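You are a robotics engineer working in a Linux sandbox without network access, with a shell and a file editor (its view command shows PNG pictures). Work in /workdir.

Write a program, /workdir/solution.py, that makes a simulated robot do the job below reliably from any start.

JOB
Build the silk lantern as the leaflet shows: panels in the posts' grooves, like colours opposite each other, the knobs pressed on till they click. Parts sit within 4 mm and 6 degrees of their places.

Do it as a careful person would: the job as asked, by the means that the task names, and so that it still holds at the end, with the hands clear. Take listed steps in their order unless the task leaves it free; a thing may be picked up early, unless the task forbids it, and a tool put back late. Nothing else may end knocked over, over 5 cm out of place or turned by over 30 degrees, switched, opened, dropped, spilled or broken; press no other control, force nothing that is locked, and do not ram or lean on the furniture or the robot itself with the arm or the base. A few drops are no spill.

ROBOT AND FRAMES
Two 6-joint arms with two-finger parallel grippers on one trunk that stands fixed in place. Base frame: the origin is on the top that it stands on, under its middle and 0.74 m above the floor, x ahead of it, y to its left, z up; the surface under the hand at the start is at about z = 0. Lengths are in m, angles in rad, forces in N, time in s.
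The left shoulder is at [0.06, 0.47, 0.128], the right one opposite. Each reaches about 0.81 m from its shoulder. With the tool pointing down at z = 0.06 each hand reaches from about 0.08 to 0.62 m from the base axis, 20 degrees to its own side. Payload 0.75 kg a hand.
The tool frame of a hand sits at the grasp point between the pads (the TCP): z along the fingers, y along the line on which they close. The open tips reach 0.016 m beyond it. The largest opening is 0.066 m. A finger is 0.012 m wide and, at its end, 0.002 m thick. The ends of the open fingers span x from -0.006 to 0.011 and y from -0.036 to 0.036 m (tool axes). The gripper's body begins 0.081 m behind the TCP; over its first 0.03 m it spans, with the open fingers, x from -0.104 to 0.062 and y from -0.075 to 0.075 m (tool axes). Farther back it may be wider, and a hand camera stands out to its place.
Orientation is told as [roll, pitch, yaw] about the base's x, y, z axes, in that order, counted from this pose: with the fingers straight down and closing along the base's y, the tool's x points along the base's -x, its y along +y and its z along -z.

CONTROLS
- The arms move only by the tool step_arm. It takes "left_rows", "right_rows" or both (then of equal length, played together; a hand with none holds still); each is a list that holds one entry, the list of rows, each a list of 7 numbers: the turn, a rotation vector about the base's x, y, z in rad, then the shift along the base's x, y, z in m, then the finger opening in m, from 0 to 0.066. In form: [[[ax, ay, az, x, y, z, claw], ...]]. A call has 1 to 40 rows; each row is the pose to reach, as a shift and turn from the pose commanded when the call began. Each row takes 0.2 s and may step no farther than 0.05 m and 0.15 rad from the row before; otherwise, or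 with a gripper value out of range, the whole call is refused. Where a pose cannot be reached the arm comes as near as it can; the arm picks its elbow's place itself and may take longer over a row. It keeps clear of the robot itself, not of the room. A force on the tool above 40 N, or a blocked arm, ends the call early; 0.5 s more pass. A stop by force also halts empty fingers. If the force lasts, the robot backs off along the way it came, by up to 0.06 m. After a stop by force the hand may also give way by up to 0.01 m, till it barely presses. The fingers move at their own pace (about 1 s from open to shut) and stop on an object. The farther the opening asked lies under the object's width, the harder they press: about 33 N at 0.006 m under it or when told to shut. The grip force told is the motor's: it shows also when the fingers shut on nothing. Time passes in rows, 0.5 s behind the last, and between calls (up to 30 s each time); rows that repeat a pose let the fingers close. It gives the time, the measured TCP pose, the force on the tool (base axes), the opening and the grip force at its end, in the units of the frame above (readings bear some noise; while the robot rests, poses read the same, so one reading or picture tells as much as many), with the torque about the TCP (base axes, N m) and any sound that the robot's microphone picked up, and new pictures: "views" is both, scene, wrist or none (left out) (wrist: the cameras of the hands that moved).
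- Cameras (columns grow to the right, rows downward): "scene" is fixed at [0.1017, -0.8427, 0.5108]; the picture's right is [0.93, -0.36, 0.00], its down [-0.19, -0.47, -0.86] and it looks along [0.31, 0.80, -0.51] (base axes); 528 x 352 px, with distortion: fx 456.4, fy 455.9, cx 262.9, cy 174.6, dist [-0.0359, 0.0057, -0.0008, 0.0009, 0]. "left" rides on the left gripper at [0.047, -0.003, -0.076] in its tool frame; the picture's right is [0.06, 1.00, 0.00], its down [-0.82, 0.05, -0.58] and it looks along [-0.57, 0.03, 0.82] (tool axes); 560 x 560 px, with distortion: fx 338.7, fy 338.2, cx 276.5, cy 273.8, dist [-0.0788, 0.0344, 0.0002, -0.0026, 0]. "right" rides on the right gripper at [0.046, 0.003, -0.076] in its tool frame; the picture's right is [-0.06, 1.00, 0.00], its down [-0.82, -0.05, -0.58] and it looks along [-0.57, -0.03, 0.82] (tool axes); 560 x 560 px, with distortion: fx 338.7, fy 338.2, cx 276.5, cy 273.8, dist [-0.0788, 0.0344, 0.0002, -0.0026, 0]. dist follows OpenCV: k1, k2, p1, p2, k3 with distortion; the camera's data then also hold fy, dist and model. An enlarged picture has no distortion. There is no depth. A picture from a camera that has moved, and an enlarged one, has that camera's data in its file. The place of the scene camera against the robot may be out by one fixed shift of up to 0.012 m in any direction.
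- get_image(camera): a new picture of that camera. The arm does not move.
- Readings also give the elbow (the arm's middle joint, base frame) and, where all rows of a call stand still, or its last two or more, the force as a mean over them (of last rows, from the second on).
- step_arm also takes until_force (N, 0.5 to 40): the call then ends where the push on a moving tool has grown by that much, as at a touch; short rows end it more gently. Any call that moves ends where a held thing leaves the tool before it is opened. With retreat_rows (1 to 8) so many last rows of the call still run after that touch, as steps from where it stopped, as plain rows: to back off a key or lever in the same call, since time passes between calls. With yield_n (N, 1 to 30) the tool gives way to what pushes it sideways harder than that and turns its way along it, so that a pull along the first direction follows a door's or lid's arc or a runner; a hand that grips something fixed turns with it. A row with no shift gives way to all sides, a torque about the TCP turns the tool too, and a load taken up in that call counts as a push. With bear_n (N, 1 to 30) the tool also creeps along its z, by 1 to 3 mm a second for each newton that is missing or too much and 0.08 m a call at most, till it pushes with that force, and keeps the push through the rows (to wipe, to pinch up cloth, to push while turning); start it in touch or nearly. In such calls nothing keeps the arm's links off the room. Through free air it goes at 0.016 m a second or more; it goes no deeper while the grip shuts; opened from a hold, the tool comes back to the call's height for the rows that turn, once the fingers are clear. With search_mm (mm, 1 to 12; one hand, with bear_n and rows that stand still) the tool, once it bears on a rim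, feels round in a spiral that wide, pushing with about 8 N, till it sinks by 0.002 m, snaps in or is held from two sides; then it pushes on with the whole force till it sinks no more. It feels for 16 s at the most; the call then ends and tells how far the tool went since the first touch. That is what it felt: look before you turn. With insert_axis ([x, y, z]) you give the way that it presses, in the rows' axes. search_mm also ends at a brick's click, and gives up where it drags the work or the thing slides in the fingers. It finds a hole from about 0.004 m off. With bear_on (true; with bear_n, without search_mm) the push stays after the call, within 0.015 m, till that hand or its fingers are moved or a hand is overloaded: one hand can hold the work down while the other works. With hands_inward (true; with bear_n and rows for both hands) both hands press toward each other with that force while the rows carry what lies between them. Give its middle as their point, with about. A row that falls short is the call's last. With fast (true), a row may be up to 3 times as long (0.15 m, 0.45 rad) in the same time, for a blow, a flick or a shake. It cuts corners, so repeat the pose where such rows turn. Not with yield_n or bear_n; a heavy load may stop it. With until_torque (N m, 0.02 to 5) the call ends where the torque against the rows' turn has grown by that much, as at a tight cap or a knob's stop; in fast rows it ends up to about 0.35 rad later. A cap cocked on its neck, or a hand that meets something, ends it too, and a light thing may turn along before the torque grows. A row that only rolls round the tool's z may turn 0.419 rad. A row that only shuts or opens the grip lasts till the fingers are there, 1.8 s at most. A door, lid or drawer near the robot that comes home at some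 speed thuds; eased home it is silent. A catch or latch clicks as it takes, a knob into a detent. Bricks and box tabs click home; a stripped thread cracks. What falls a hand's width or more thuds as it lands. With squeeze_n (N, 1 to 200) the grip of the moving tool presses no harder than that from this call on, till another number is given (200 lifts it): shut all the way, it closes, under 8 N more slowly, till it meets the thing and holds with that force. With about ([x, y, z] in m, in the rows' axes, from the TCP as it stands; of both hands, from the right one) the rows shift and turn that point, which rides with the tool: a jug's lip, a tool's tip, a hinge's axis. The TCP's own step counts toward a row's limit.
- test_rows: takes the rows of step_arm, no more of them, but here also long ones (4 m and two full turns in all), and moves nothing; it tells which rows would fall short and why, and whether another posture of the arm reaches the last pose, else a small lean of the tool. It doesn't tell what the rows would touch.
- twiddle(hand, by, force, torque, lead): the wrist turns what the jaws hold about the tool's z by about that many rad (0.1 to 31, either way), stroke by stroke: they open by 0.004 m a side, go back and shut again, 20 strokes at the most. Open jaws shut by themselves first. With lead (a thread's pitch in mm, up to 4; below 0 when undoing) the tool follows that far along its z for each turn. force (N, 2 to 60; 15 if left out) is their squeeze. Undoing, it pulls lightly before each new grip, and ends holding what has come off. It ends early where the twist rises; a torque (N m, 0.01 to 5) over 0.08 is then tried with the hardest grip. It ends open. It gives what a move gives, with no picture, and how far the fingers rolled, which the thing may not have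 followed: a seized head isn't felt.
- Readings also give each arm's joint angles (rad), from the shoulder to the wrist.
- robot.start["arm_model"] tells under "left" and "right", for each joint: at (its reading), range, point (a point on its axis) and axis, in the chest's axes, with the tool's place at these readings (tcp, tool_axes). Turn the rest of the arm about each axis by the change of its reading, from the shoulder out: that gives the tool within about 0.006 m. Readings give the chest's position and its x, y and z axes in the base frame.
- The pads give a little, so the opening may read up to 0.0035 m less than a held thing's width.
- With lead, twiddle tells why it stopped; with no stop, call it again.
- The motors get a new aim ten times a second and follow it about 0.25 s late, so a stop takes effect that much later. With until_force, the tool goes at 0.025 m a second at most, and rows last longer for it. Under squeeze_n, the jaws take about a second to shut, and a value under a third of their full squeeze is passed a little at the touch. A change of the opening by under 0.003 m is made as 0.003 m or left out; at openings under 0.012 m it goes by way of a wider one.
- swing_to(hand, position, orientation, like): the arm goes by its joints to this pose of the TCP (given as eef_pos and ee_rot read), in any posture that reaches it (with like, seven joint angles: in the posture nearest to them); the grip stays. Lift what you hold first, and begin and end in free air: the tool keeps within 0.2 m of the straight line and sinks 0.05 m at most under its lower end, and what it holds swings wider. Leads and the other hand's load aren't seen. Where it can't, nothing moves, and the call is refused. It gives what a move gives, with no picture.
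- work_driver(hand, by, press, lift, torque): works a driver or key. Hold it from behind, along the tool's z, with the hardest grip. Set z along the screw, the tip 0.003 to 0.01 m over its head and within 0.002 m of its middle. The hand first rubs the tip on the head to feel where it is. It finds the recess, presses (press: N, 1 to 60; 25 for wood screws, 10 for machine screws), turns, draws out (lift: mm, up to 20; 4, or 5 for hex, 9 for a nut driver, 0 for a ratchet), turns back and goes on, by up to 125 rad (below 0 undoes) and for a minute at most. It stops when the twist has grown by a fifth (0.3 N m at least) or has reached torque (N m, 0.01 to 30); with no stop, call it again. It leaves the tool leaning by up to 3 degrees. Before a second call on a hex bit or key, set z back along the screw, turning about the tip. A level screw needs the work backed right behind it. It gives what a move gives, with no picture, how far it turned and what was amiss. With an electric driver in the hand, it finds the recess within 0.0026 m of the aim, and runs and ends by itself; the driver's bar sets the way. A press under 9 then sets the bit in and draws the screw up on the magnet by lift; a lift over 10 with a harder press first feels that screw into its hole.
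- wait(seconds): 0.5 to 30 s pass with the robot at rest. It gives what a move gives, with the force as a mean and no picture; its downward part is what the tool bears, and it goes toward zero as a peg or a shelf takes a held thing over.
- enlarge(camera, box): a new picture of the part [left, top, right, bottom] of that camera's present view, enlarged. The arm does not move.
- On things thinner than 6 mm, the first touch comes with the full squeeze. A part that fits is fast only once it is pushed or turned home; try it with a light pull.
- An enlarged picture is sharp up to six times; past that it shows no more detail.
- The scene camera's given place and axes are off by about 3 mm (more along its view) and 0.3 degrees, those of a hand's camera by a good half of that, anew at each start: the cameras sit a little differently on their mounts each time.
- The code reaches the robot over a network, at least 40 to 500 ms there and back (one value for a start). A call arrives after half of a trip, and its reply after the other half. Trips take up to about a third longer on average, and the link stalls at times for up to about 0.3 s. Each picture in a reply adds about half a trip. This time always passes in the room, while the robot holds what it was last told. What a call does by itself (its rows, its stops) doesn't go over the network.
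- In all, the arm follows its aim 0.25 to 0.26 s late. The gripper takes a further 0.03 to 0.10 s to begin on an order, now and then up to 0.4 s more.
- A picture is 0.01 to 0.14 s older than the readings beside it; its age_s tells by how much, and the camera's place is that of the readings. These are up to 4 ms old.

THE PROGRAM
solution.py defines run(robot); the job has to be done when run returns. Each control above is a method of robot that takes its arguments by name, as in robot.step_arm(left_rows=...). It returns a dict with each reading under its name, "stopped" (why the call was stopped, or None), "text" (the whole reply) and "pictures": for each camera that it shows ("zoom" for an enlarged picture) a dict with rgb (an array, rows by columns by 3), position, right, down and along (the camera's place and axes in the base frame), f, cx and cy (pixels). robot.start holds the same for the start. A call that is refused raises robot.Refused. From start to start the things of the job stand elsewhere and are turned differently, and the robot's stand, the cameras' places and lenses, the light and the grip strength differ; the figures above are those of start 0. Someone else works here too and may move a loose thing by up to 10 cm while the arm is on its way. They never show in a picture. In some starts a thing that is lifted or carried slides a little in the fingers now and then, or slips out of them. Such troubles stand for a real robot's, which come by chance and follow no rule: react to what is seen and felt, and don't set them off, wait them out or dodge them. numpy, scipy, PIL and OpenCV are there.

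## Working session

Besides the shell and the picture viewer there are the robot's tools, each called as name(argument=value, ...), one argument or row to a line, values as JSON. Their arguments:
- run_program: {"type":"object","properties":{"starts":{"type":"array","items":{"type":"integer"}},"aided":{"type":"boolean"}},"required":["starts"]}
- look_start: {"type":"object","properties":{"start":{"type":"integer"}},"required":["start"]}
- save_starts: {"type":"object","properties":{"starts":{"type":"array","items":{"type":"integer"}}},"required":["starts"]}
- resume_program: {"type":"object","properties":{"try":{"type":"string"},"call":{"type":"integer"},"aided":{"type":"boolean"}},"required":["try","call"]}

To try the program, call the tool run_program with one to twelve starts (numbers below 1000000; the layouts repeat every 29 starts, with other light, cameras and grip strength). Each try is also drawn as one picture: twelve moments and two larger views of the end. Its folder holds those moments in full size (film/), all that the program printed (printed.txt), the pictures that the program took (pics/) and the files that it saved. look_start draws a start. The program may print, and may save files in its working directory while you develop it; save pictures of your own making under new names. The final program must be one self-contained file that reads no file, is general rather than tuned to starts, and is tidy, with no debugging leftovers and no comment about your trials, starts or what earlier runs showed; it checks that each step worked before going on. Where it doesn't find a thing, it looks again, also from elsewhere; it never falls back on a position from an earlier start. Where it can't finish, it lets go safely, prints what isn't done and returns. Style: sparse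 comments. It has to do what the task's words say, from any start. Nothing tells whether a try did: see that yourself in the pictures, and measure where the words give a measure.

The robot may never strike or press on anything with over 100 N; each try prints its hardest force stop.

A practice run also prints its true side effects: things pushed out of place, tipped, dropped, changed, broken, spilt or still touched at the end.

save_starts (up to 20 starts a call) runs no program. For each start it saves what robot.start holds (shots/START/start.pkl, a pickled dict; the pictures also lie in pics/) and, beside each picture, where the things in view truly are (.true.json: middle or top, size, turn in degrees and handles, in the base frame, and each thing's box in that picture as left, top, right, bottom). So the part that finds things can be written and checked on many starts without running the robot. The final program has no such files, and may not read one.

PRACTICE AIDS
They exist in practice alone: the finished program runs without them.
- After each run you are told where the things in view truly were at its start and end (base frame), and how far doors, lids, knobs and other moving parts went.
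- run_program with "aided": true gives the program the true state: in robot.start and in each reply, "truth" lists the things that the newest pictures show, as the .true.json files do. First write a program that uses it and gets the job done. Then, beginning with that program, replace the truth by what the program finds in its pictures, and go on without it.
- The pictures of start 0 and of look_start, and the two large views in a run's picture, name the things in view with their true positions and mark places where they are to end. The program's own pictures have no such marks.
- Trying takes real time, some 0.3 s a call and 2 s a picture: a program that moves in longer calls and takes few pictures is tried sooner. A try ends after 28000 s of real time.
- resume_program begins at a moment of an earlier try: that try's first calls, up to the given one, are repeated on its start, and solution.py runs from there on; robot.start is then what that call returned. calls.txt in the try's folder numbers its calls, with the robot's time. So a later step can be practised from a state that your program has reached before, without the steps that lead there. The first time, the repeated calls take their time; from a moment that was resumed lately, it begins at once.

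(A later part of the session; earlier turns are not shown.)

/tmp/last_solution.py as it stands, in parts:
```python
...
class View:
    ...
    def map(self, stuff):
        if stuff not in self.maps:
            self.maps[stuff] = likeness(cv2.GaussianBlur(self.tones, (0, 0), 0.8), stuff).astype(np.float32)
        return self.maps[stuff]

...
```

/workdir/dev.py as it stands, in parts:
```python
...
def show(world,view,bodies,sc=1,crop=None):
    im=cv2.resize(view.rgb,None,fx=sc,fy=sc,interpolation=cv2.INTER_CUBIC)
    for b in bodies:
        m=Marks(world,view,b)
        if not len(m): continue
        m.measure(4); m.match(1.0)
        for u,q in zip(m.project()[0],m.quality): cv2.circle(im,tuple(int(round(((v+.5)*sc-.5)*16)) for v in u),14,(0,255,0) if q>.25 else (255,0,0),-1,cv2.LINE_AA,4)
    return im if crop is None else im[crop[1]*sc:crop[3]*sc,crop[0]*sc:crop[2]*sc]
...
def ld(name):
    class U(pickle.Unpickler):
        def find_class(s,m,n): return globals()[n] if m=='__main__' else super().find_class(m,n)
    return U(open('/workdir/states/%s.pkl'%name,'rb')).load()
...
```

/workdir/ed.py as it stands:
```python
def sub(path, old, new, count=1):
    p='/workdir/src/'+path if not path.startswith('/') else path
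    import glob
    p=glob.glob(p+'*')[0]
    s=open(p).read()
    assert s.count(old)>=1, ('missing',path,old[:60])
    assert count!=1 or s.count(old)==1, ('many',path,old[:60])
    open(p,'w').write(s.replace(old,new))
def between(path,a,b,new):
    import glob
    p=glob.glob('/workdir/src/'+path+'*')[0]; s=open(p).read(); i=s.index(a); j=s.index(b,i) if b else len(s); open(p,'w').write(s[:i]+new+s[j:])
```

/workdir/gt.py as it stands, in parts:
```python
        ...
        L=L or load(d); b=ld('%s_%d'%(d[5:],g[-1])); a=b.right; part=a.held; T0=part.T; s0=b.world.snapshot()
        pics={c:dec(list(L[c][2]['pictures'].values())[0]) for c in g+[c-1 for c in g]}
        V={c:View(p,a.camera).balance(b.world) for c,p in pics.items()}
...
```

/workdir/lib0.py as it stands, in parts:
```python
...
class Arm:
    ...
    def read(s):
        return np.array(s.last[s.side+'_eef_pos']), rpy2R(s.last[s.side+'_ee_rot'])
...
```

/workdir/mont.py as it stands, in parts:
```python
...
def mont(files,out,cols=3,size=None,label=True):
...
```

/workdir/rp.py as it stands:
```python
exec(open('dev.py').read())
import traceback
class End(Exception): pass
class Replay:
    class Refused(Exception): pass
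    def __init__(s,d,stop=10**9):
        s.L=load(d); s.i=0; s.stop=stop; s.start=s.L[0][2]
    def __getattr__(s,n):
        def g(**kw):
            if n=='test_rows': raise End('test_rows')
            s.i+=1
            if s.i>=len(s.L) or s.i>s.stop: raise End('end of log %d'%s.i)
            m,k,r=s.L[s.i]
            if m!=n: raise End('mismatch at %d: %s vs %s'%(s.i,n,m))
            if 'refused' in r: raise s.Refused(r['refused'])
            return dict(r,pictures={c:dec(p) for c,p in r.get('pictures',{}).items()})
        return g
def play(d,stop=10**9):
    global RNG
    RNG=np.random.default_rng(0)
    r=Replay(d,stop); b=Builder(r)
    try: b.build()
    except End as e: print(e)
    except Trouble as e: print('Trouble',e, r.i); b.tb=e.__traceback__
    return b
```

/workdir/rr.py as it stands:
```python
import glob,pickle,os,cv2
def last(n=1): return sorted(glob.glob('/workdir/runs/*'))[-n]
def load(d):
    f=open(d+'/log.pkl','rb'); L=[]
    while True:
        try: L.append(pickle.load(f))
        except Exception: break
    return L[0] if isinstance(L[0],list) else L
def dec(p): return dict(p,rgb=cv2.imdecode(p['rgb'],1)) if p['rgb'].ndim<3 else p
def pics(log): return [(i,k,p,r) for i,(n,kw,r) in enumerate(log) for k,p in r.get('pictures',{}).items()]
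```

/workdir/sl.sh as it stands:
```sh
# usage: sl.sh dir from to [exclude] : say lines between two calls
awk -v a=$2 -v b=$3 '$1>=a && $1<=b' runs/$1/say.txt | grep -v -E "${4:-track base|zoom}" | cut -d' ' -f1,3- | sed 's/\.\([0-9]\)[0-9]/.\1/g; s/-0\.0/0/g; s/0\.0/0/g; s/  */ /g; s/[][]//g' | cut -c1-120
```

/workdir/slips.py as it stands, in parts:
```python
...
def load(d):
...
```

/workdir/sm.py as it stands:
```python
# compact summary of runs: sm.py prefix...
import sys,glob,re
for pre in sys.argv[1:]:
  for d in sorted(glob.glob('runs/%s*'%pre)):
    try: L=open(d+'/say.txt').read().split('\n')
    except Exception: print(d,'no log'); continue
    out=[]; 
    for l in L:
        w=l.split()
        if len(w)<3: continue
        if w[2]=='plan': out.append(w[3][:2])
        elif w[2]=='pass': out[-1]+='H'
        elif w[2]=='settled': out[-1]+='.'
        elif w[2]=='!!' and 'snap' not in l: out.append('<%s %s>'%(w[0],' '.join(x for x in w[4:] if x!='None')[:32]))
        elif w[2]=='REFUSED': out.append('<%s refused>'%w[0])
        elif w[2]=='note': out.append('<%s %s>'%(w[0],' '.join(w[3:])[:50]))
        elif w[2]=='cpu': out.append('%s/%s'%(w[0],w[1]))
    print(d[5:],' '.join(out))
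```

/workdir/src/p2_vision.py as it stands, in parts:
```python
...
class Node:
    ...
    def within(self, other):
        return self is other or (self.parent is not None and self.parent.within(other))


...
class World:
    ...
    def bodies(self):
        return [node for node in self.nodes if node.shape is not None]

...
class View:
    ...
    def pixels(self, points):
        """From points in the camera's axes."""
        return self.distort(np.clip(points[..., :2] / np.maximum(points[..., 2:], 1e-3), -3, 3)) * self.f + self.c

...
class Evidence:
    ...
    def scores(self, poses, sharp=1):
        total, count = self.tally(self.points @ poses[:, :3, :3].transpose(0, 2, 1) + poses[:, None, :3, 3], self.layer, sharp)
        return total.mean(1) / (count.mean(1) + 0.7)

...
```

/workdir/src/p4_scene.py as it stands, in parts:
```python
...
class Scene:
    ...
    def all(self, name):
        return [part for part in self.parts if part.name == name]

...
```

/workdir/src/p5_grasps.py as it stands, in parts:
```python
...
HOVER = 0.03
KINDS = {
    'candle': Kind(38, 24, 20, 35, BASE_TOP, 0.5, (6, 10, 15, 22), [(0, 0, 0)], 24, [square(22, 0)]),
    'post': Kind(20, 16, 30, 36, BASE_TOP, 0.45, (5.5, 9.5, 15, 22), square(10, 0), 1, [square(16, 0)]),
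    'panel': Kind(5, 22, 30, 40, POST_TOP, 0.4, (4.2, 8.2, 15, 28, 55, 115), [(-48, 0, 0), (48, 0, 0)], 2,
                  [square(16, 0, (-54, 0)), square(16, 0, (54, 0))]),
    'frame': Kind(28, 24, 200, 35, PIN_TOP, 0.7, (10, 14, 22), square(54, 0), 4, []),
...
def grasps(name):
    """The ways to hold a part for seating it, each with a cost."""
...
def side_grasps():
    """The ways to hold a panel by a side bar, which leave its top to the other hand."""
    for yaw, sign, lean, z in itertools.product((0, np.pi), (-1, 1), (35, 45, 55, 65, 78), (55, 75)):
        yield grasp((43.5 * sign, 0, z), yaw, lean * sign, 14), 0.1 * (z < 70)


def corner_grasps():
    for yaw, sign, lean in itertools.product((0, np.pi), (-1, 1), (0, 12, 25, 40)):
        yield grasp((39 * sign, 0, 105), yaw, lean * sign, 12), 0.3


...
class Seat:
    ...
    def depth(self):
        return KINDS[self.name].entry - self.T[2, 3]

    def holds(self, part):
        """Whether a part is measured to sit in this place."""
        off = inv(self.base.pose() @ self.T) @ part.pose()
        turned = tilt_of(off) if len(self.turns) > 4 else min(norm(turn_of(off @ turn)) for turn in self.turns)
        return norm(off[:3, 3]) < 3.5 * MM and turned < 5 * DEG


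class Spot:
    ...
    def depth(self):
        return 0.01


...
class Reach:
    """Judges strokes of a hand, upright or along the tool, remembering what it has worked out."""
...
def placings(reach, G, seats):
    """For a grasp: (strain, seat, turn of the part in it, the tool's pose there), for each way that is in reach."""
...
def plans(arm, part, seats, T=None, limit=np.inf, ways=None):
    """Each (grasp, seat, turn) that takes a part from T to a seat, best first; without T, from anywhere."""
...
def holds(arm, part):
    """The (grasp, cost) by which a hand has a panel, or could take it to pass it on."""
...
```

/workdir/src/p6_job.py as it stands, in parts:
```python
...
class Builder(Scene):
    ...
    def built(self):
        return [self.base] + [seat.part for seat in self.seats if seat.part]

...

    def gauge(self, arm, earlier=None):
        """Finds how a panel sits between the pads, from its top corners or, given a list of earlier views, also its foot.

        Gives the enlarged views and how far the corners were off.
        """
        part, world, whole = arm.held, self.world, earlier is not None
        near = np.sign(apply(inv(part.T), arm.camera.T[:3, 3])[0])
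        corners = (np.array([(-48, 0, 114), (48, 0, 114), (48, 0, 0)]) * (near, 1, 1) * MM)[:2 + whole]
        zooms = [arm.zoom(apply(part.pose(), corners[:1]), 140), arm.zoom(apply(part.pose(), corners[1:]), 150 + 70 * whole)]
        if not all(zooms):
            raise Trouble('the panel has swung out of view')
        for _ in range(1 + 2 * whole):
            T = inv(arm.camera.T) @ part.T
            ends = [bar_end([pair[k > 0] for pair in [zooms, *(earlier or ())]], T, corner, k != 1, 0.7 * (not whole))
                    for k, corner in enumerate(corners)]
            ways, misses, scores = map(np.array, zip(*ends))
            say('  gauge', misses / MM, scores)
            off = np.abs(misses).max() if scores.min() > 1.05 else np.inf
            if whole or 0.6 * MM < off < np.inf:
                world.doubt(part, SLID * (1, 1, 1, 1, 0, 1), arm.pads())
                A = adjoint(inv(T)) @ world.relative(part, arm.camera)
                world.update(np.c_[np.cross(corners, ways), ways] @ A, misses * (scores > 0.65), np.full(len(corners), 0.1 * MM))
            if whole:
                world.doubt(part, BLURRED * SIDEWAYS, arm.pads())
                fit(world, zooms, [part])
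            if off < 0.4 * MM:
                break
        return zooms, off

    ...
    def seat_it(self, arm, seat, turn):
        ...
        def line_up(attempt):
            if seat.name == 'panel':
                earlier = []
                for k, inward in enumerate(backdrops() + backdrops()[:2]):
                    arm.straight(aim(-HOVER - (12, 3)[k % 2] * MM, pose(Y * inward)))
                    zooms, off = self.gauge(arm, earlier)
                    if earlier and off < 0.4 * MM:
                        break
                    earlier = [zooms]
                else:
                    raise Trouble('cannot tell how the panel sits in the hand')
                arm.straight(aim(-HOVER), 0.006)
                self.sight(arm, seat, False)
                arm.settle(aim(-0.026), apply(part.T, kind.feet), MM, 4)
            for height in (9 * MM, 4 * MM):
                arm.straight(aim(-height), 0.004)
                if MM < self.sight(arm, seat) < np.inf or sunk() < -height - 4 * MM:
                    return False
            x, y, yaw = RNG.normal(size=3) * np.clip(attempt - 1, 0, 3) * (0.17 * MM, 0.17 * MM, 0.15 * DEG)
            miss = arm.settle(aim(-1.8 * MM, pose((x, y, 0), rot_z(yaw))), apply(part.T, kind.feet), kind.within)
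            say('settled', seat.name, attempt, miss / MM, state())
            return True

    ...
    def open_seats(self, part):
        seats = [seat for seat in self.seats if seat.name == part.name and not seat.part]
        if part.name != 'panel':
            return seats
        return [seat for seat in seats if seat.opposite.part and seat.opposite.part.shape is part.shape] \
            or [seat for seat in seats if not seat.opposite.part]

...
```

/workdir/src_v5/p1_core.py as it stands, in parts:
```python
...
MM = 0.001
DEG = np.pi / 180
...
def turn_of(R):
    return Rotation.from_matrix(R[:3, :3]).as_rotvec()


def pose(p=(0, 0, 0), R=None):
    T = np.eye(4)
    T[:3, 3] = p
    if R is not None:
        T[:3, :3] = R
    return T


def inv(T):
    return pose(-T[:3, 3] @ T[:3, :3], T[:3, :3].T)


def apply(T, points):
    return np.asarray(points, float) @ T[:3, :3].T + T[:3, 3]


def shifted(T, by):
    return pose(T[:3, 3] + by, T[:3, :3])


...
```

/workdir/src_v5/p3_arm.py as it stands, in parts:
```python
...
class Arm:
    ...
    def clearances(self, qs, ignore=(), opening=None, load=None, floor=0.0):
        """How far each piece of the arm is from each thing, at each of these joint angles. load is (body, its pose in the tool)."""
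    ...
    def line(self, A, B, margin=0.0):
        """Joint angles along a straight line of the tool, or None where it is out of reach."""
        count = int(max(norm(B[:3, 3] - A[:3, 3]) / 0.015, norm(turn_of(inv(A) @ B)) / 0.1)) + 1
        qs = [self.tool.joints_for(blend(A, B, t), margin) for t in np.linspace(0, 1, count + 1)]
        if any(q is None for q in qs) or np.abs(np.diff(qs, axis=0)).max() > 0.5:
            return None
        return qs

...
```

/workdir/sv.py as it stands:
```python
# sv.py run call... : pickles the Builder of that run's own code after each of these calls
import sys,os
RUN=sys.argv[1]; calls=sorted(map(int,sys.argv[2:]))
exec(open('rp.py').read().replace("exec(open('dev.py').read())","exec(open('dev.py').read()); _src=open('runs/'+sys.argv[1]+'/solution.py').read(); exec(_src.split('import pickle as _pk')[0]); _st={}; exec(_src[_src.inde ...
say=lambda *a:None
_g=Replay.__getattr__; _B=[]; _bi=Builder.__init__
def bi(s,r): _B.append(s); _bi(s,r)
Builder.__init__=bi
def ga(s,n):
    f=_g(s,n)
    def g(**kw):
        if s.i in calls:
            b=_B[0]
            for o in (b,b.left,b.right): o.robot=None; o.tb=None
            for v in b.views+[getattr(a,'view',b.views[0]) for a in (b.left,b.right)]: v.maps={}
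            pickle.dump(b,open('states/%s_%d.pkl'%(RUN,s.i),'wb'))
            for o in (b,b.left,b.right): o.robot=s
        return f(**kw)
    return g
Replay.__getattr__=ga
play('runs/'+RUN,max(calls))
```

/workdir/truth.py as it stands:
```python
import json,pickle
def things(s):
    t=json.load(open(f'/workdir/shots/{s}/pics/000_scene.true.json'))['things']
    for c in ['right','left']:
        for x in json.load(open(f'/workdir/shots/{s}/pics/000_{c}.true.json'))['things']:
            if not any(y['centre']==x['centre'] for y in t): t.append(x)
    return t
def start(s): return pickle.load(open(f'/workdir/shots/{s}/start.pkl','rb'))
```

run_program(
  starts=[134,135,136,137,138,139],
)

```text
start 134: the program ran to its end; ended at 946 s after 467 calls; force stops 0; side effects: none; picture: runs/052_start134/film.png
truly, at the start (base frame, m): lantern base middle [0.144, -0.18, 0.015], turned 11.0 degrees; battery candle middle [0.35, -0.1, 0.033], turned -28.0 degrees; grooved post middle [0.364, -0.321, 0.088], turned -106.0 degrees; grooved post middle [0.348, -0.379, 0.088], turned -16.0 degrees; grooved post middle [0.405, -0.395, 0.088], turned -106.0 degrees; grooved post middle [0.422, -0.338, 0.088], turned 164.0 degrees; pink silk panel middle [0.466, 0.146, 0.065], turned -6.0 degrees; teal silk panel middle [0.462, 0.105, 0.065], turned -6.0 degrees; pink silk panel middle [0.452, 0.009, 0.065], turned -6.0 degrees; teal silk panel middle [0.457, 0.059, 0.065], turned -6.0 degrees; lantern frame middle [0.274, 0.077, 0.006], turned 56.0 degrees; brass knob middle [0.42, -0.239, 0.013], turned -85.0 degrees; brass knob middle [0.408, -0.058, 0.013], turned 92.0 degrees; brass knob middle [0.409, -0.185, 0.013], turned 9.0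 degrees; stepped block middle [0.365, 0.55, 0.027], turned -90.0 degrees; post holder middle [0.385, -0.358, 0.014], turned -106.0 degrees
truly, at the end (base frame, m): lantern base middle [0.144, -0.18, 0.015], turned 11.0 degrees; battery candle middle [0.144, -0.179, 0.041], turned -18.0 degrees; grooved post middle [0.101, -0.243, 0.088], turned 11.0 degrees; grooved post middle [0.207, -0.223, 0.088], turned 101.0 degrees; grooved post middle [0.08, -0.137, 0.088], turned -80.0 degrees; grooved post middle [0.187, -0.117, 0.088], turned -169.0 degrees; pink silk panel middle [0.467, 0.148, 0.065], turned -6.0 degrees; teal silk panel middle [0.462, 0.107, 0.065], turned -6.0 degrees; pink silk panel middle [0.09, -0.19, 0.087], turned -79.0 degrees; teal silk panel middle [0.154, -0.233, 0.087], turned -169.0 degrees; lantern frame middle [0.274, 0.077, 0.006], turned 56.0 degrees; brass knob middle [0.42, -0.239, 0.013], turned -85.0 degrees; brass knob middle [0.408, -0.058, 0.013], turned 92.0 degrees; brass knob middle [0.409, -0.185, 0.013], turned 9.0 degrees; brass knob middle [0.293, -0.402, 0.013], turned 177.0 degrees; leaf collar middle [0.26, 0.435, 0.011], turned -60.0 degrees
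Setback: cannot tell how the panel sits in the hand
Setback: cannot tell how the panel sits in the hand
Setback: cannot get the panel
Setback: cannot get the panel
Setback: cannot get the panel
Setback: cannot get the panel
Setback: cannot get the panel
Setback: cannot get the panel
Setback: cannot get the panel
Setback: cannot get the panel
Stopped: gave up after too many setbacks. Not in place: panel, panel, frame, knob, knob, knob, knob.

start 135: the program ran to its end; ended at 1175 s after 686 calls; force stops 0; side effects: none; picture: runs/052_start135/film.png
truly, at the start (base frame, m): lantern base middle [0.303, -0.207, 0.015], turned 19.0 degrees; battery candle middle [0.276, -0.38, 0.033], turned -91.0 degrees; grooved post middle [0.465, -0.346, 0.088], turned -87.0 degrees; grooved post middle [0.468, -0.406, 0.088], turned 3.0 degrees; grooved post middle [0.528, -0.403, 0.088], turned -87.0 degrees; grooved post middle [0.525, -0.343, 0.088], turned -177.0 degrees; pink silk panel middle [0.484, 0.073, 0.065], turned -2.0 degrees; teal silk panel middle [0.482, 0.031, 0.065], turned -2.0 degrees; pink silk panel middle [0.479, -0.065, 0.065], turned -2.0 degrees; teal silk panel middle [0.481, -0.015, 0.065], turned -2.0 degrees; lantern frame middle [0.199, 0.051, 0.006], turned 136.0 degrees; brass knob middle [0.404, -0.436, 0.013], turned -76.0 degrees; brass knob middle [0.34, -0.408, 0.013], turned -132.0 degrees; brass knob middle [0.344, -0.356, 0.013], turned 112.0 degrees; brass knob middle [0.531, -0.141, 0.013], turned -50.0 degrees; stepped block middle [0.365, 0.55, 0.027], turned -90.0 degrees
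truly, at the end (base frame, m): lantern base middle [0.303, -0.207, 0.015], turned 19.0 degrees; grooved post middle [0.234, -0.173, 0.088], turned -71.0 degrees; grooved post middle [0.269, -0.276, 0.088], turned 19.0 degrees; grooved post middle [0.337, -0.139, 0.088], turned -161.0 degrees; grooved post middle [0.371, -0.241, 0.088], turned 109.0 degrees; pink silk panel middle [0.285, -0.156, 0.087], turned -161.0 degrees; teal silk panel middle [0.354, -0.19, 0.087], turned -71.0 degrees; pink silk panel middle [0.32, -0.259, 0.087], turned 19.0 degrees; teal silk panel middle [0.252, -0.225, 0.087], turned -72.0 degrees; lantern frame middle [0.303, -0.207, 0.151], turned 109.0 degrees; brass knob middle [0.371, -0.241, 0.17], turned -45.0 degrees; brass knob middle [0.269, -0.276, 0.17], turned -98.0 degrees; brass knob middle [0.234, -0.173, 0.17], turned -124.0 degrees; brass knob middle [0.337, -0.138, 0.17], turned -88.0 degrees; leaf collar middle [0.26, 0.435, 0.011], turned -60.0 degrees; leaf collar middle [0.255, 0.55, 0.011], turned -108.0 degrees

start 136: the program ran to its end; ended at 1272 s after 692 calls; force stops 0; side effects: none; picture: runs/052_start136/film.png
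truly, at the start (base frame, m): lantern base middle [0.247, -0.167, 0.015], turned -86.0 degrees; battery candle middle [0.086, -0.268, 0.033], turned -127.0 degrees; grooved post middle [0.412, -0.439, 0.088], turned -101.0 degrees; grooved post middle [0.401, -0.498, 0.088], turned -11.0 degrees; grooved post middle [0.46, -0.509, 0.088], turned -101.0 degrees; grooved post middle [0.471, -0.45, 0.088], turned 169.0 degrees; pink silk panel middle [0.425, 0.122, 0.065], turned -1.0 degrees; teal silk panel middle [0.425, 0.08, 0.065], turned -1.0 degrees; pink silk panel middle [0.423, -0.016, 0.065], turned -1.0 degrees; teal silk panel middle [0.424, 0.034, 0.065], turned -1.0 degrees; lantern frame middle [0.247, 0.03, 0.006], turned 104.0 degrees; brass knob middle [0.318, -0.33, 0.013], turned -72.0 degrees; brass knob middle [0.379, -0.13, 0.013], turned -48.0 degrees; brass knob middle [0.22, -0.501, 0.013], turned 8.0 degrees; brass knob middle [0.296, -0.375, 0.013], turned -118.0 degrees; stepped block middle [0.365, 0.55, 0.027], turned -90.0 degrees
truly, at the end (base frame, m): lantern base middle [0.247, -0.167, 0.015], turned -86.0 degrees; grooved post middle [0.197, -0.224, 0.088], turned 4.0 degrees; grooved post middle [0.305, -0.217, 0.088], turned 94.0 degrees; grooved post middle [0.19, -0.116, 0.088], turned -86.0 degrees; grooved post middle [0.297, -0.11, 0.088], turned -176.0 degrees; pink silk panel middle [0.301, -0.164, 0.087], turned -86.0 degrees; teal silk panel middle [0.243, -0.114, 0.087], turned -177.0 degrees; pink silk panel middle [0.193, -0.171, 0.087], turned 94.0 degrees; teal silk panel middle [0.251, -0.221, 0.087], turned -177.0 degrees; lantern frame middle [0.247, -0.167, 0.151], turned 94.0 degrees; brass knob middle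 [0.19, -0.116, 0.17], turned -23.0 degrees; brass knob middle [0.297, -0.11, 0.17], turned -29.0 degrees; brass knob middle [0.197, -0.224, 0.17], turned 86.0 degrees; brass knob middle [0.305, -0.217, 0.17], turned -95.0 degrees; leaf collar middle [0.26, 0.435, 0.011], turned -60.0 degrees; stepped block middle [0.365, 0.55, 0.027], turned -90.0 degrees

start 137: the program ran to its end; ended at 1361 s after 641 calls; force stops 0; side effects: none; picture: runs/052_start137/film.png
truly, at the start (base frame, m): lantern base middle [0.211, -0.227, 0.015], turned 90.0 degrees; battery candle middle [0.518, -0.509, 0.033], turned 90.0 degrees; grooved post middle [0.413, -0.372, 0.088], turned -90.0 degrees; grooved post middle [0.413, -0.432, 0.088], turned 0.0 degrees; grooved post middle [0.473, -0.432, 0.088], turned -90.0 degrees; grooved post middle [0.473, -0.372, 0.088], turned 180.0 degrees; pink silk panel middle [0.486, 0.137, 0.065], turned -24.0 degrees; teal silk panel middle [0.469, 0.1, 0.065], turned -24.0 degrees; pink silk panel middle [0.429, 0.012, 0.065], turned -24.0 degrees; teal silk panel middle [0.45, 0.058, 0.065], turned -24.0 degrees; lantern frame middle [0.145, -0.031, 0.006], turned -161.0 degrees; brass knob middle [0.324, -0.268, 0.013], turned 154.0 degrees; brass knob middle [0.444, -0.222, 0.013], turned 136.0 degrees; brass knob middle [0.499, -0.205, 0.013], turned 103.0 degrees; brass knob middle [0.241, -0.358, 0.013], turned 96.0 degrees; stepped block middle [0.365, 0.55, 0.027], turned -90.0 degrees
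truly, at the end (base frame, m): lantern base middle [0.211, -0.227, 0.015], turned 90.0 degrees; battery candle middle [0.212, -0.226, 0.041], turned -162.0 degrees; grooved post middle [0.157, -0.281, 0.088], turned 0.0 degrees; grooved post middle [0.265, -0.281, 0.088], turned 90.0 degrees; grooved post middle [0.157, -0.173, 0.088], turned -90.0 degrees; grooved post middle [0.265, -0.172, 0.088], turned -180.0 degrees; pink silk panel middle [0.265, -0.227, 0.087], turned -90.0 degrees; teal silk panel middle [0.211, -0.172, 0.087], turned 180.0 degrees; pink silk panel middle [0.156, -0.227, 0.087], turned -90.0 degrees; teal silk panel middle [0.21, -0.28, 0.087], turned 180.0 degrees; lantern frame middle [0.21, -0.226, 0.151], turned -180.0 degrees; brass knob middle [0.157, -0.281, 0.17], turned -178.0 degrees; brass knob middle [0.157, -0.173, 0.17], turned -143.0 degrees; brass knob middle [0.265, -0.172, 0.17], turned 136.0 degrees; brass knob middle [0.265, -0.281, 0.17], turned -141.0 degrees; stepped block middle [0.365, 0.55, 0.027], turned -90.0 degrees
Setback: the knob is not in its place

start 138: the program ran to its end; ended at 1367 s after 645 calls; force stops 0; side effects: none; picture: runs/052_start138/film.png
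truly, at the start (base frame, m): lantern base middle [0.179, -0.192, 0.015], turned -179.0 degrees; battery candle middle [0.482, -0.26, 0.033], turned -18.0 degrees; grooved post middle [0.319, -0.408, 0.088], turned -80.0 degrees; grooved post middle [0.33, -0.467, 0.088], turned 10.0 degrees; grooved post middle [0.389, -0.457, 0.088], turned -80.0 degrees; grooved post middle [0.378, -0.398, 0.088], turned -170.0 degrees; pink silk panel middle [0.452, 0.118, 0.065], turned 10.0 degrees; teal silk panel middle [0.459, 0.077, 0.065], turned 10.0 degrees; pink silk panel middle [0.477, -0.018, 0.065], turned 10.0 degrees; teal silk panel middle [0.468, 0.032, 0.065], turned 10.0 degrees; lantern frame middle [0.295, 0.025, 0.006], turned 100.0 degrees; brass knob middle [0.247, -0.348, 0.013], turned -127.0 degrees; brass knob middle [0.445, -0.14, 0.013], turned -143.0 degrees; brass knob middle [0.475, -0.459, 0.013], turned 124.0 degrees; brass knob middle [0.313, -0.238, 0.013], turned -114.0 degrees; panel holder middle [0.464, 0.052, 0.014], turned -80.0 degrees
truly, at the end (base frame, m): lantern base middle [0.179, -0.192, 0.015], turned -179.0 degrees; grooved post middle [0.126, -0.247, 0.088], turned 1.0 degrees; grooved post middle [0.235, -0.245, 0.088], turned 91.0 degrees; grooved post middle [0.233, -0.137, 0.088], turned -179.0 degrees; pink silk panel middle [0.233, -0.19, 0.087], turned -89.0 degrees; teal silk panel middle [0.178, -0.137, 0.087], turned -179.0 degrees; pink silk panel middle [0.125, -0.193, 0.087], turned -89.0 degrees; teal silk panel middle [0.18, -0.246, 0.087], turned -179.0 degrees; lantern frame middle [0.18, -0.192, 0.151], turned 91.0 degrees; brass knob middle [0.235, -0.245, 0.17], turned -94.0 degrees; brass knob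 middle [0.233, -0.137, 0.17], turned -124.0 degrees; brass knob middle [0.124, -0.139, 0.17], turned -160.0 degrees; brass knob middle [0.126, -0.247, 0.17], turned -36.0 degrees; post holder middle [0.354, -0.432, 0.014], turned -80.0 degrees; stepped block middle [0.365, 0.55, 0.027], turned -90.0 degrees; seed head middle [0.25, 0.345, 0.016], turned 90.0 degrees

start 139: the program ran to its end; ended at 1555 s after 825 calls; force stops 0; side effects: none; picture: runs/052_start139/film.png
truly, at the start (base frame, m): lantern base middle [0.394, -0.187, 0.015], turned -57.0 degrees; battery candle middle [0.347, -0.35, 0.033], turned 82.0 degrees; grooved post middle [0.452, -0.359, 0.088], turned -127.0 degrees; grooved post middle [0.416, -0.407, 0.088], turned -37.0 degrees; grooved post middle [0.464, -0.443, 0.088], turned -127.0 degrees; grooved post middle [0.5, -0.395, 0.088], turned 143.0 degrees; pink silk panel middle [0.471, 0.155, 0.065], turned -2.0 degrees; teal silk panel middle [0.47, 0.113, 0.065], turned -2.0 degrees; pink silk panel middle [0.466, 0.017, 0.065], turned -2.0 degrees; teal silk panel middle [0.468, 0.067, 0.065], turned -2.0 degrees; lantern frame middle [0.17, -0.049, 0.006], turned -26.0 degrees; brass knob middle [0.232, -0.248, 0.013], turned -66.0 degrees; brass knob middle [0.173, -0.246, 0.013], turned -79.0 degrees; brass knob middle [0.426, -0.513, 0.013], turned 46.0 degrees; brass knob middle [0.221, -0.512, 0.013], turned -108.0 degrees; poppy stem middle [0.5, 0.357, 0.075], turned -90.0 degrees
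truly, at the end (base frame, m): lantern base middle [0.366, -0.208, 0.015], turned -57.0 degrees; battery candle middle [0.366, -0.208, 0.041], turned -7.0 degrees; grooved post middle [0.441, -0.224, 0.088], turned 123.0 degrees; grooved post middle [0.292, -0.192, 0.088], turned -57.0 degrees; grooved post middle [0.382, -0.133, 0.088], turned -147.0 degrees; grooved post middle [0.35, -0.283, 0.088], turned 33.0 degrees; pink silk panel middle [0.337, -0.163, 0.087], turned -147.0 degrees; teal silk panel middle [0.412, -0.179, 0.087], turned 122.0 degrees; pink silk panel middle [0.396, -0.253, 0.087], turned -147.0 degrees; teal silk panel middle [0.321, -0.238, 0.087], turned -57.0 degrees; lantern frame middle [0.367, -0.208, 0.151], turned -58.0 degrees; brass knob middle [0.441, -0.224, 0.17], turned 178.0 degrees; brass knob middle [0.292, -0.192, 0.17], turned -92.0 degrees; brass knob middle [0.382, -0.133, 0.17], turned 108.0 degrees; brass knob middle [0.35, -0.283, 0.17], turned -60.0 degrees; leaf collar middle [0.26, 0.435, 0.011], turned -60.0 degrees
Setback: cannot tell how the panel sits in the hand
Setback: cannot tell how the panel sits in the hand
```

```bash
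cd /workdir && python sm.py 052 | cut -c1-700
```

```text
052_start134 ca. po. po. po. po. paH. paH <312 cannot tell how the panel sits in the hand> pa <342 cannot tell how the panel sits in the hand> paHH. pa <425 cannot get the panel> pa <431 cannot get the panel> pa <437 cannot get the panel> pa <443 cannot get the panel> pa <449 cannot get the panel> pa <455 cannot get the panel> pa <461 cannot get the panel> pa <467 cannot get the panel> 467/t946
052_start135 ca. po.. po. po. po. pa.. paH. paH. paH. fr. kn. kn. kn. kn. 686/t1175
052_start136 ca. po. po.. po... po. pa. paH. paH. paH. fr. kn. kn. kn. kn.. 692/t1272
052_start137 ca. po. po. po. po. paH. paH. paH. paH. fr. kn. kn. kn <571 the knob is not in its place> <580 found knob 1.81 [368.57 -242.68 11.19] 3.01> <582 found knob 1.80 [367.90 -243.56 11.52] 2.49> kn. kn. 641/t1361
052_start138 ca. po. po. po. po. paH. paH. paH. paH. fr. kn. kn. kn. kn. 645/t1367
052_start139 <35 draw [-26.92 -22.37 0.00]> ca. po. po. po.. po.. paH.. paH. paH <476 cannot tell how the panel sits in the hand> pa <497 cannot tell how the panel sits in the hand> paHH. paH. fr. kn. kn. kn. kn. 825/t1555
```

```bash
cd /workdir && export OMP_NUM_THREADS=1; ./sl.sh 052_start134 284 342 'zoom|track' | awk '!(/gauge/ && $1==l){print} {l=$1}' | head -24; echo; ./sl.sh 052_start139 450 497 'zoom|track' | awk '!(/gauge/ && $1==l){print} {l=$1}' | head -22; sed -n 235,256p src/p5_grasps.py; (python sv.py 052_start134 288 312 424 | tail -1) & (python sv.py 052_start139 458 476 | tail -1); wait
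```

```text
288 gauge 4.8 -9.6 1.5 1.1
288 sight 0 3.3 0 -8.1 0 -6.6
291 gauge 0.3 0.3 7.7 2.2 1.4 1.3
294 gauge 0 0 0 2.3 0.9 1.4
297 gauge 0 0 0 2.0 0.9 1.4
300 gauge 0 0 0 2.0 0.9 1.5
303 gauge 0 0 0.1 2.3 0.9 1.4
306 gauge 0 0 0.1 2.3 0.9 1.4
309 gauge 0 0 0 2.1 0.8 1.4
312 gauge 0 0 0 2.1 0.8 1.5
312 note cannot tell how the panel sits in the hand
314 plan panel
318 gauge 0 0 2.2 1.3
318 sight 0.1 5.4 0.1 -4.2 0.1 -12.5
321 gauge 0 0 0 2.2 0.9 1.4
324 gauge 0 0 0 2.2 0.9 1.4
327 gauge 0 0 0 2.0 0.9 1.4
330 gauge 0 0 0 2.0 0.9 1.5
333 gauge 0 0 0 2.3 0.9 1.4
336 gauge 0 0 0.1 2.3 0.9 1.4
339 gauge 0 0 0 2.1 0.9 1.4
342 gauge 0 0 0 2.1 0.9 1.5
342 note cannot tell how the panel sits in the hand

454 grip panel 3.2 0.8 0.6 0.5 2.5
461 gauge -7.8 9.0 2.0 1.2
461 sight 0 -0.6 0 6.9 0 2.7
464 gauge 0.2 0.5 -7.0 2.1 1.3 1.2
467 gauge 0 0 0 1.8 1.3 0.7
470 gauge 0 0 0 1.8 1.4 0.9
473 gauge 0 0 0 1.8 1.3 1.0
476 gauge 0.1 0 0 1.8 1.4 0.9
476 note cannot tell how the panel sits in the hand
478 plan panel
482 gauge 0 0 1.8 1.4
482 sight 0 -4.2 0.2 6.4 0.1 7.3
485 gauge 0 0 0 1.8 1.4 0.9
488 gauge 0 0 0 1.8 1.4 0.9
491 gauge 0 0 0 1.8 1.4 0.9
494 gauge 0 0 0.1 1.7 1.4 0.9
497 gauge 0 0 0 1.7 1.4 0.9
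497 note cannot tell how the panel sits in the hand
            pairs = [(cost + yours.strain(H @ G, 0.045) + giver.strain(H @ own) + 2 * H[2, 3], own, H)
                     for own, cost in mine if apart(giver, own, G) for H in places if yours.strain(H @ G, 0.045) < limit]
            for cost, own, H in sorted(pairs, key=lambda pair: pair[0])[:150]:
                if cost > limit or not yours.free(H @ G, 0.06, kind.open, part, 0.016):
                    continue
                q = giver.tool.joints_for(H @ own, 0.03)
                if q is not None and giver.clearance([q], load=(part, inv(own)), floor=0.03)[0] > 0.03:
                    with giver.imagine(q, kind.width):
                        if Reach(taker, upright=False).free(H @ G, 0.06, kind.open, part, 0.014):
                            return own, q, G
    return None


def hardest_panel(arm, seats, shift):
    """The strain of the worst panel seat, were the base shifted."""
    reach = Reach(arm)
    return max(min(cost + reach.strain(shifted(seat.pose(1.0) @ G, shift), seat.depth() + HOVER) for G, cost in grasps('panel'))
               for seat in seats if seat.name == 'panel')


# ---------------------------------------------------------------- fallen panels

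end of log 477
end of log 425
```

```bash
cd /workdir && cat > /tmp/o.py <<'EOF'
exec(open('dev.py').read())
ims=[]
for run,st,cs in (('052_start134',312,(293,302,303)),('052_start139',476,(466,467,476))):
  L=load('runs/'+run); b=ld('%s_%d'%(run,st)); a=b.right; part=a.held
  for c in cs:
    v=View(dec(list(L[c][2]['pictures'].values())[0]),a.camera)
    im=v.rgb.copy(); T=inv(a.camera.T)@part.T
    for x,z in ((-48,0),(48,0),(48,114),(-48,114),(39,114),(-39,114)):
      for y in (-1,1):
        u=v.pixels(apply(T,np.array([(x,4*y,z),(x,9*y,z)])*MM)).astype(int); cv2.line(im,tuple(map(int,u[0])),tuple(map(int,u[1])),(255,0,0) if z else (0,255,0),1)
    cv2.putText(im,'%d'%c,(5,20),0,0.7,(255,0,0),2); ims.append(im)
mont(ims,'v/a.png',3,440)
EOF
rm -f v/a.png; OMP_NUM_THREADS=1 python /tmp/o.py
```

```text
(no output)
```

View /workdir/v/a.png

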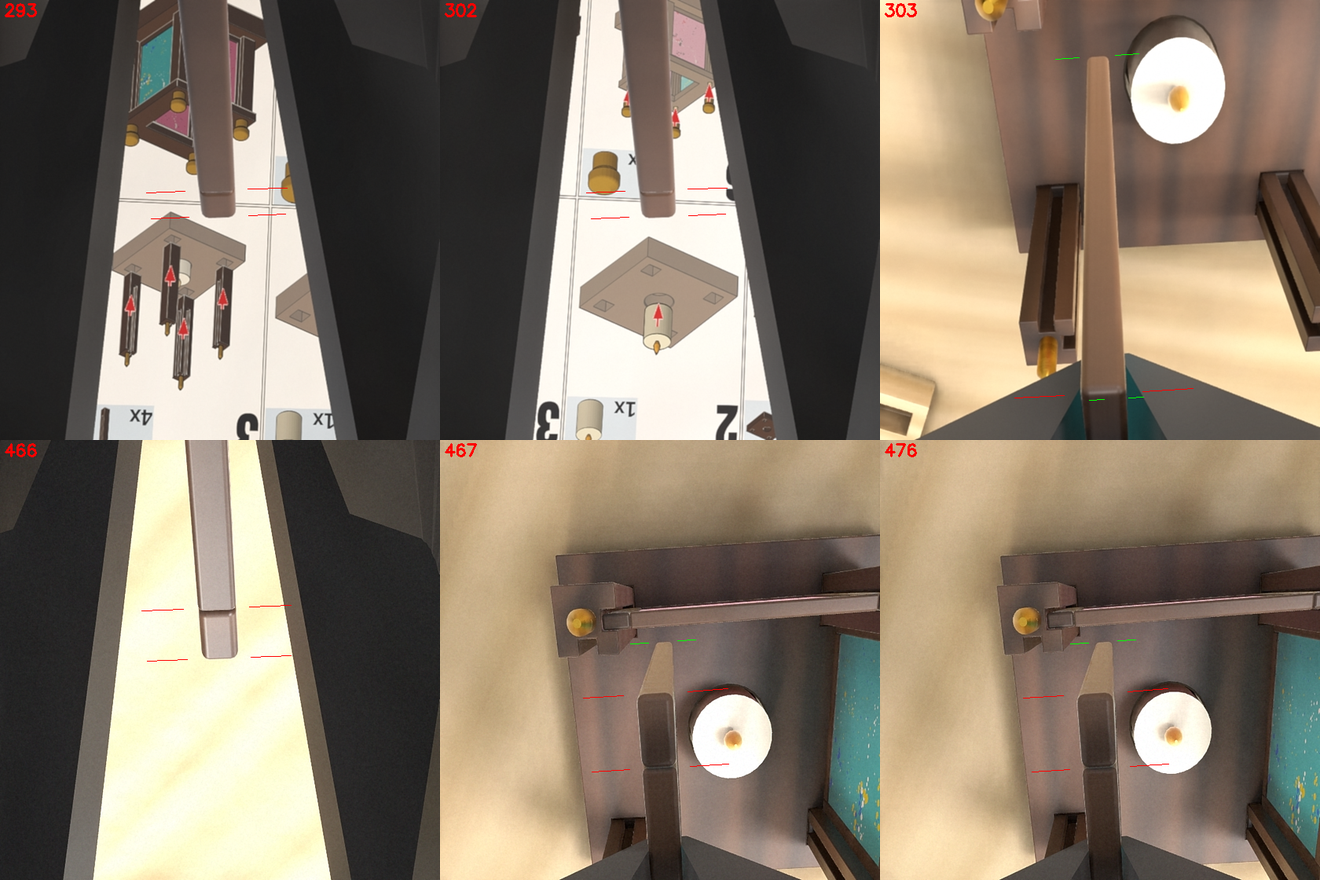

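```bash
cd /workdir && cat > /tmp/e.py <<'EOF'
from ed import *
sub('p6','def gauge(self, arm, earlier=None):','def gauge(self, arm, earlier=None, clear=1.05):')
sub('p6','if scores.min() > 1.05 else np.inf','if scores.min() > clear else np.inf')
sub('p6','zooms, off = self.gauge(arm, earlier)','zooms, off = self.gauge(arm, earlier, np.interp(k, (1, 5), (1.05, 0.75)))')
EOF
PYTHONPATH=. python /tmp/e.py; cat > /tmp/o.py <<'EOF'
exec(open('dev.py').read())
b=ld('052_start134_424'); a=b.right
loose=[p for p in b.all('panel') if p not in b.built()]
print([(p.name,np.round(p.pose()[:3,3]*1000)) for p in loose+[b.base]])
names=[x.name for x in b.world.bodies() if not (x.within(a.tool) or x in a.links)]
for part in loose:
    seats=b.open_seats(part); print(part.shape.stuff[-1],[np.round(s.pose()[:3,3]*1000) for s in seats], len(list(plans(a,part,seats))), len(holds(b.left,part)))
    kind=KINDS['panel']; reach=Reach(a)
    for G,cost in grasps('panel'):
        for strain,seat,turn,tool in placings(reach,G,[(s,s.pose()) for s in seats]):
            qs=a.line(tool,shifted(tool,Z*(seat.depth()+HOVER)))
            if qs is None: print('noline'); continue
            t=a.clearances(qs,[part],kind.width+10*MM,floor=-3*MM); n=t.shape[1]//4; j=t.min(0).argmin()
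            nm=[x.name for x in b.world.bodies() if not (x.within(a.tool) or x in a.links or x is part)]+list(b.world.keep_out)+['floor']
            print('  %.1f %.1f'%(cost,strain),np.round(tool[:3,3]*1000),'%.1f'%(t.min()*1000),j//n,nm[j%n],end=';')
    print()
EOF
OMP_NUM_THREADS=1 python /tmp/o.py | cut -c1-1500; grep -n "^def palm_shape" -A14 src/p1_core.py
```

```text
[('panel', array([463., 146.,   8.])), ('panel', array([451., 115.,   8.])), ('base', array([ 136., -175.,    0.]))]
5 [array([ 189., -165.,   30.])] 10 0
  0.0 0.0 [ 194. -188.  144.] 9.4 0 post;  0.0 0.2 [ 184. -140.  144.] 9.4 1 post;  0.3 0.0 [ 194. -189.  145.] 8.0 0 post;  0.3 0.2 [ 184. -140.  145.] 8.0 1 post;  0.3 0.0 [ 194. -188.  144.] 10.7 0 post;  0.3 0.2 [ 184. -141.  144.] 10.7 1 post;  1.1 0.0 [ 194. -190.  145.] 6.8 0 post;  1.1 0.3 [ 184. -139.  145.] 6.9 1 post;  1.1 0.1 [ 195. -193.  144.] 3.5 0 post;  1.1 0.2 [ 183. -136.  143.] 3.6 1 post;  0.0 0.2 [ 184. -140.  144.] 9.4 1 post;  0.0 0.0 [ 194. -188.  144.] 9.4 0 post;  0.3 0.2 [ 184. -140.  145.] 8.0 1 post;  0.3 0.0 [ 194. -189.  145.] 8.0 0 post;  0.3 0.2 [ 184. -141.  144.] 10.7 1 post;  0.3 0.0 [ 194. -188.  144.] 10.7 0 post;  1.1 0.3 [ 184. -139.  145.] 6.9 1 post;  1.1 0.0 [ 194. -190.  145.] 6.8 0 post;  1.1 0.2 [ 183. -136.  143.] 3.6 1 post;  1.1 0.1 [ 195. -193.  144.] 3.5 0 post;
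6 [array([ 125., -123.,   30.])] 10 0
  0.0 0.1 [ 149. -117.  144.] 9.5 1 post;  0.0 0.0 [ 101. -127.  144.] 9.5 1 post;  0.3 0.1 [ 149. -117.  145.] 8.1 1 post;  0.3 0.0 [ 100. -127.  145.] 8.0 1 post;  0.3 0.1 [ 148. -117.  144.] 10.8 1 post;  0.3 0.0 [ 101. -127.  144.] 8.8 2 pole;  1.1 0.1 [ 150. -117.  145.] 7.0 1 post;  1.1 0.1 [  99. -127.  145.] 6.9 1 post;  1.1 0.1 [ 153. -116.  143.] 3.7 1 post;  1.1 0.0 [  96. -128.  144.] 3.6 1 post;  0.0 0.0 [ 101. -127.  144.] 9.5 1 post;  0.0 0.1 [ 149. -117.  144.] 9.5 1 post;  0.3 0.0 [ 100. -127.  145.] 8.0 1 post;  0.3 0.1 [ 149. -117.  145.] 8.1 1 post;  0.3 0.0 [ 101. -127.  144.] 8.8 2 pole;  0.3 0.1 [ 148. -117.  144.] 10.8 1 post;  1.1 0.1 [  99. -127.  145.] 6.9 1 post;  1.1 0.1 [ 150. -117.  145.] 7.0 1 post;  1.1 0.0 [  96. -128.  144.] 3.6 1 post;  1.1 0.1 [ 153. -116.  143.] 3.7 1 post;
374:def palm_shape():
375-    s = Shape()
376-    for low, high in (((-45, -75, -125), (62, 75, -81)), ((-112, -30, -160), (-45, 30, -85)),
377-                      ((28, -22, -81), (64, 22, -66)), ((-42, -45, -235), (42, 45, -125))):
378-        s.box(low, high, BLACK, edges=False)
379-    return s.done()
```

```bash
cd /workdir && cat > /tmp/o.py <<'EOF'
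exec(open('dev.py').read())
for st in (288,424):
  b=ld('052_start134_%d'%st); a=b.left
  loose=[p for p in b.all('panel') if p not in b.built() and p is not b.right.held]
  for part in loose:
    print(st,np.round(part.pose()[:3,3]*1000),np.round(turn_of(part.pose())/DEG,1), np.round(turn_of(part.T)/DEG,1),np.round(part.T[:3,3]*1000,1))
    kind=KINDS['panel']; reach=Reach(a); T=part.pose(); out={}
    for G,cost in (*side_grasps(),*corner_grasps()):
        if reach.strain(T@G,kind.lift)==np.inf: continue
        qs=a.line(T@G,shifted(T@G,Z*kind.lift))
        if qs is None: continue
        t=a.clearances(qs,[part],kind.open,floor=-3*MM); n=t.shape[1]//4; j=t.min(0).argmin()
        nm=[x.name for x in b.world.bodies() if not (x.within(a.tool) or x in a.links or x is part)]+list(b.world.keep_out)+['floor']
        out.setdefault((int(j//n),nm[j%n]),[]).append(round(float(t.min()*1000),1))
    print(out)
EOF
OMP_NUM_THREADS=1 python /tmp/o.py | cut -c1-700;  grep -n "^def finger_shape" -A14 src/p1_core.py; grep -h pinkness runs/052_start134/say.txt
```

```text
288 [463. 146.   8.] [  0.   -0.9 165.1] [-0.6 -0.1 -0.2] [ -0.5 -59.2   7.9]
{(1, 'panel'): [-5.8, -6.7, -4.5, -5.6, -3.8, -3.9, -2.0, -1.8, -2.1, -3.4, -5.0], (2, 'floor'): [-7.2, -34.1, -14.1], (0, 'panel'): [-9.0, -8.3, -6.9, -6.4, -4.1, -5.5, -3.5, -4.7, -2.6, -2.1, -1.9, -2.1, -2.3, -3.8]}
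288 [451. 115.   8.] [ -0.4   2.4 165.5] [1.6 0.5 0.2] [  2.6 -26.6   7.7]
{(0, 'panel'): [-1.8, -0.6, -0.5, -0.1, -0.1, -2.8, -3.1, -3.3, -3.0], (2, 'frame'): [-0.9, -16.4, -3.6, -25.6, -2.4], (2, 'floor'): [-36.4], (1, 'panel'): [-3.3, -3.7, -1.8, -2.0, -0.7, -0.2, 0.4, -0.2, 1.9, -2.8, -3.1, -3.3, -3.0]}
424 [463. 146.   8.] [  0.   -0.9 165.1] [-0.6 -0.1 -0.2] [ -0.5 -59.2   7.9]
{(1, 'panel'): [-5.8, -6.7, -4.5, -5.6, -3.8, -3.9, -2.0, -1.8, -2.1, -3.4, -5.0], (2, 'floor'): [-7.1, -34.1, -14.1], (0, 'panel'): [-9.0, -8.3, -7.0, -6.4, -4.1, -5.5, -3.5, -4.7, -2.6, -2.1, -1.9, -2.1, -2.3, -3.7]}
424 [451. 115.   8.] [ -0.4   2.5 165.5] [1.6 0.5 0.2] [  2.6 -26.6   7.7]
{(0, 'panel'): [-1.8, -0.6, -0.5, -0.1, -0.1, -2.8, -3.1, -3.3, -3.0], (2, 'frame'): [-0.9, -16.4, -3.6, -25.6, -2.4], (2, 'floor'): [-36.4], (1, 'panel'): [-3.3, -3.7, -1.8, -2.0, -0.7, -0.2, 0.4, -0.2, 1.9, -2.8, -3.1, -3.3, -3.0]}
361:def finger_shape(sign):
362-    """The inner face of the tip lies at y = 0."""
363-    def slab(z, x0, x1, inner, outer):
364-        return [(x, y * sign, z) for x in (x0, x1) for y in (inner, outer)]
365-    s = Shape()
366-    s.solid(slab(16, -2.5, 7.5, 0, 2) + slab(-50, -20.7, 16, 4.9, 42), BLACK)
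367-    s.solid(slab(-50, -20.7, 16, 4.9, 42) + slab(-81, -24, 22, 7, 42), BLACK)
368-    s.edge((7.5, 0, 16), (-2.5, 0, 16), 0.3)
369-    s.edge((-2.5, 0, 16), (-15.3, 3.4 * sign, -30.3), 0.3)
370-    s.edge((7.5, 2 * sign, 16), (10, 14 * sign, -3.8), 0.5)
371-    return s.done()
372-
373-
374-def palm_shape():
375-    s = Shape()
31 t71 pinkness [0.28 -0.34 -0.31 0.30]
```

```bash
cd /workdir && export OMP_NUM_THREADS=1; python sv.py 052_start134 31 | tail -1; ./sl.sh 052_start134 170 290 'zoom|track base|gauge|stage|sight' | grep -E "panel|pass" | head -12; cat > /tmp/o.py <<'EOF'
exec(open('dev.py').read())
b=ld('052_start134_31'); ps=b.all('panel')
for part in ps: print(np.round(part.pose()[:3,3]*1000),np.round(turn_of(part.pose())/DEG,1))
ims=[]
for v in b.views[-4:]:
    with_q=v.camera.parent.q; v.camera.parent.q=v.q
    ims.append(show(b.world,v,ps)); v.camera.parent.q=with_q
mont(ims[:4],'v/a.png',2,560)
EOF
rm -f v/a.png; python /tmp/o.py
```

```text
end of log 32
185 plan panel
187 pass left 0.2 0 0.1 -0.8 0 -0.5 0 0 0 0
190 track panel 0.2 136 0.3 3721
190 track panel 0.7 188 0.8 7120
190 track panel 0.7 191 0.8 7532
192 track panel 0.8 162 0.9 5456
195 grip panel 3.4 0.5 0.7 -0.7 0.2
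200 track panel 0.8 113 0.8 2429
202 track panel 0.9 140 0.8 3611
205 grip panel 3.4 0.6 0.8 0.4 1.5
239 settled panel 0 0.3 0 0 1.2 0 0 1.4
258 track panel 0.8 70 1.0 1930
[462. 146.   8.] [  0.   -1.  165.1]
[451. 115.   8.] [ -0.4   2.4 165.5]
[446.  71.   8.] [  0.7   1.5 165.3]
[428.  23.   8.] [  0.1  -2.3 165.2]
```

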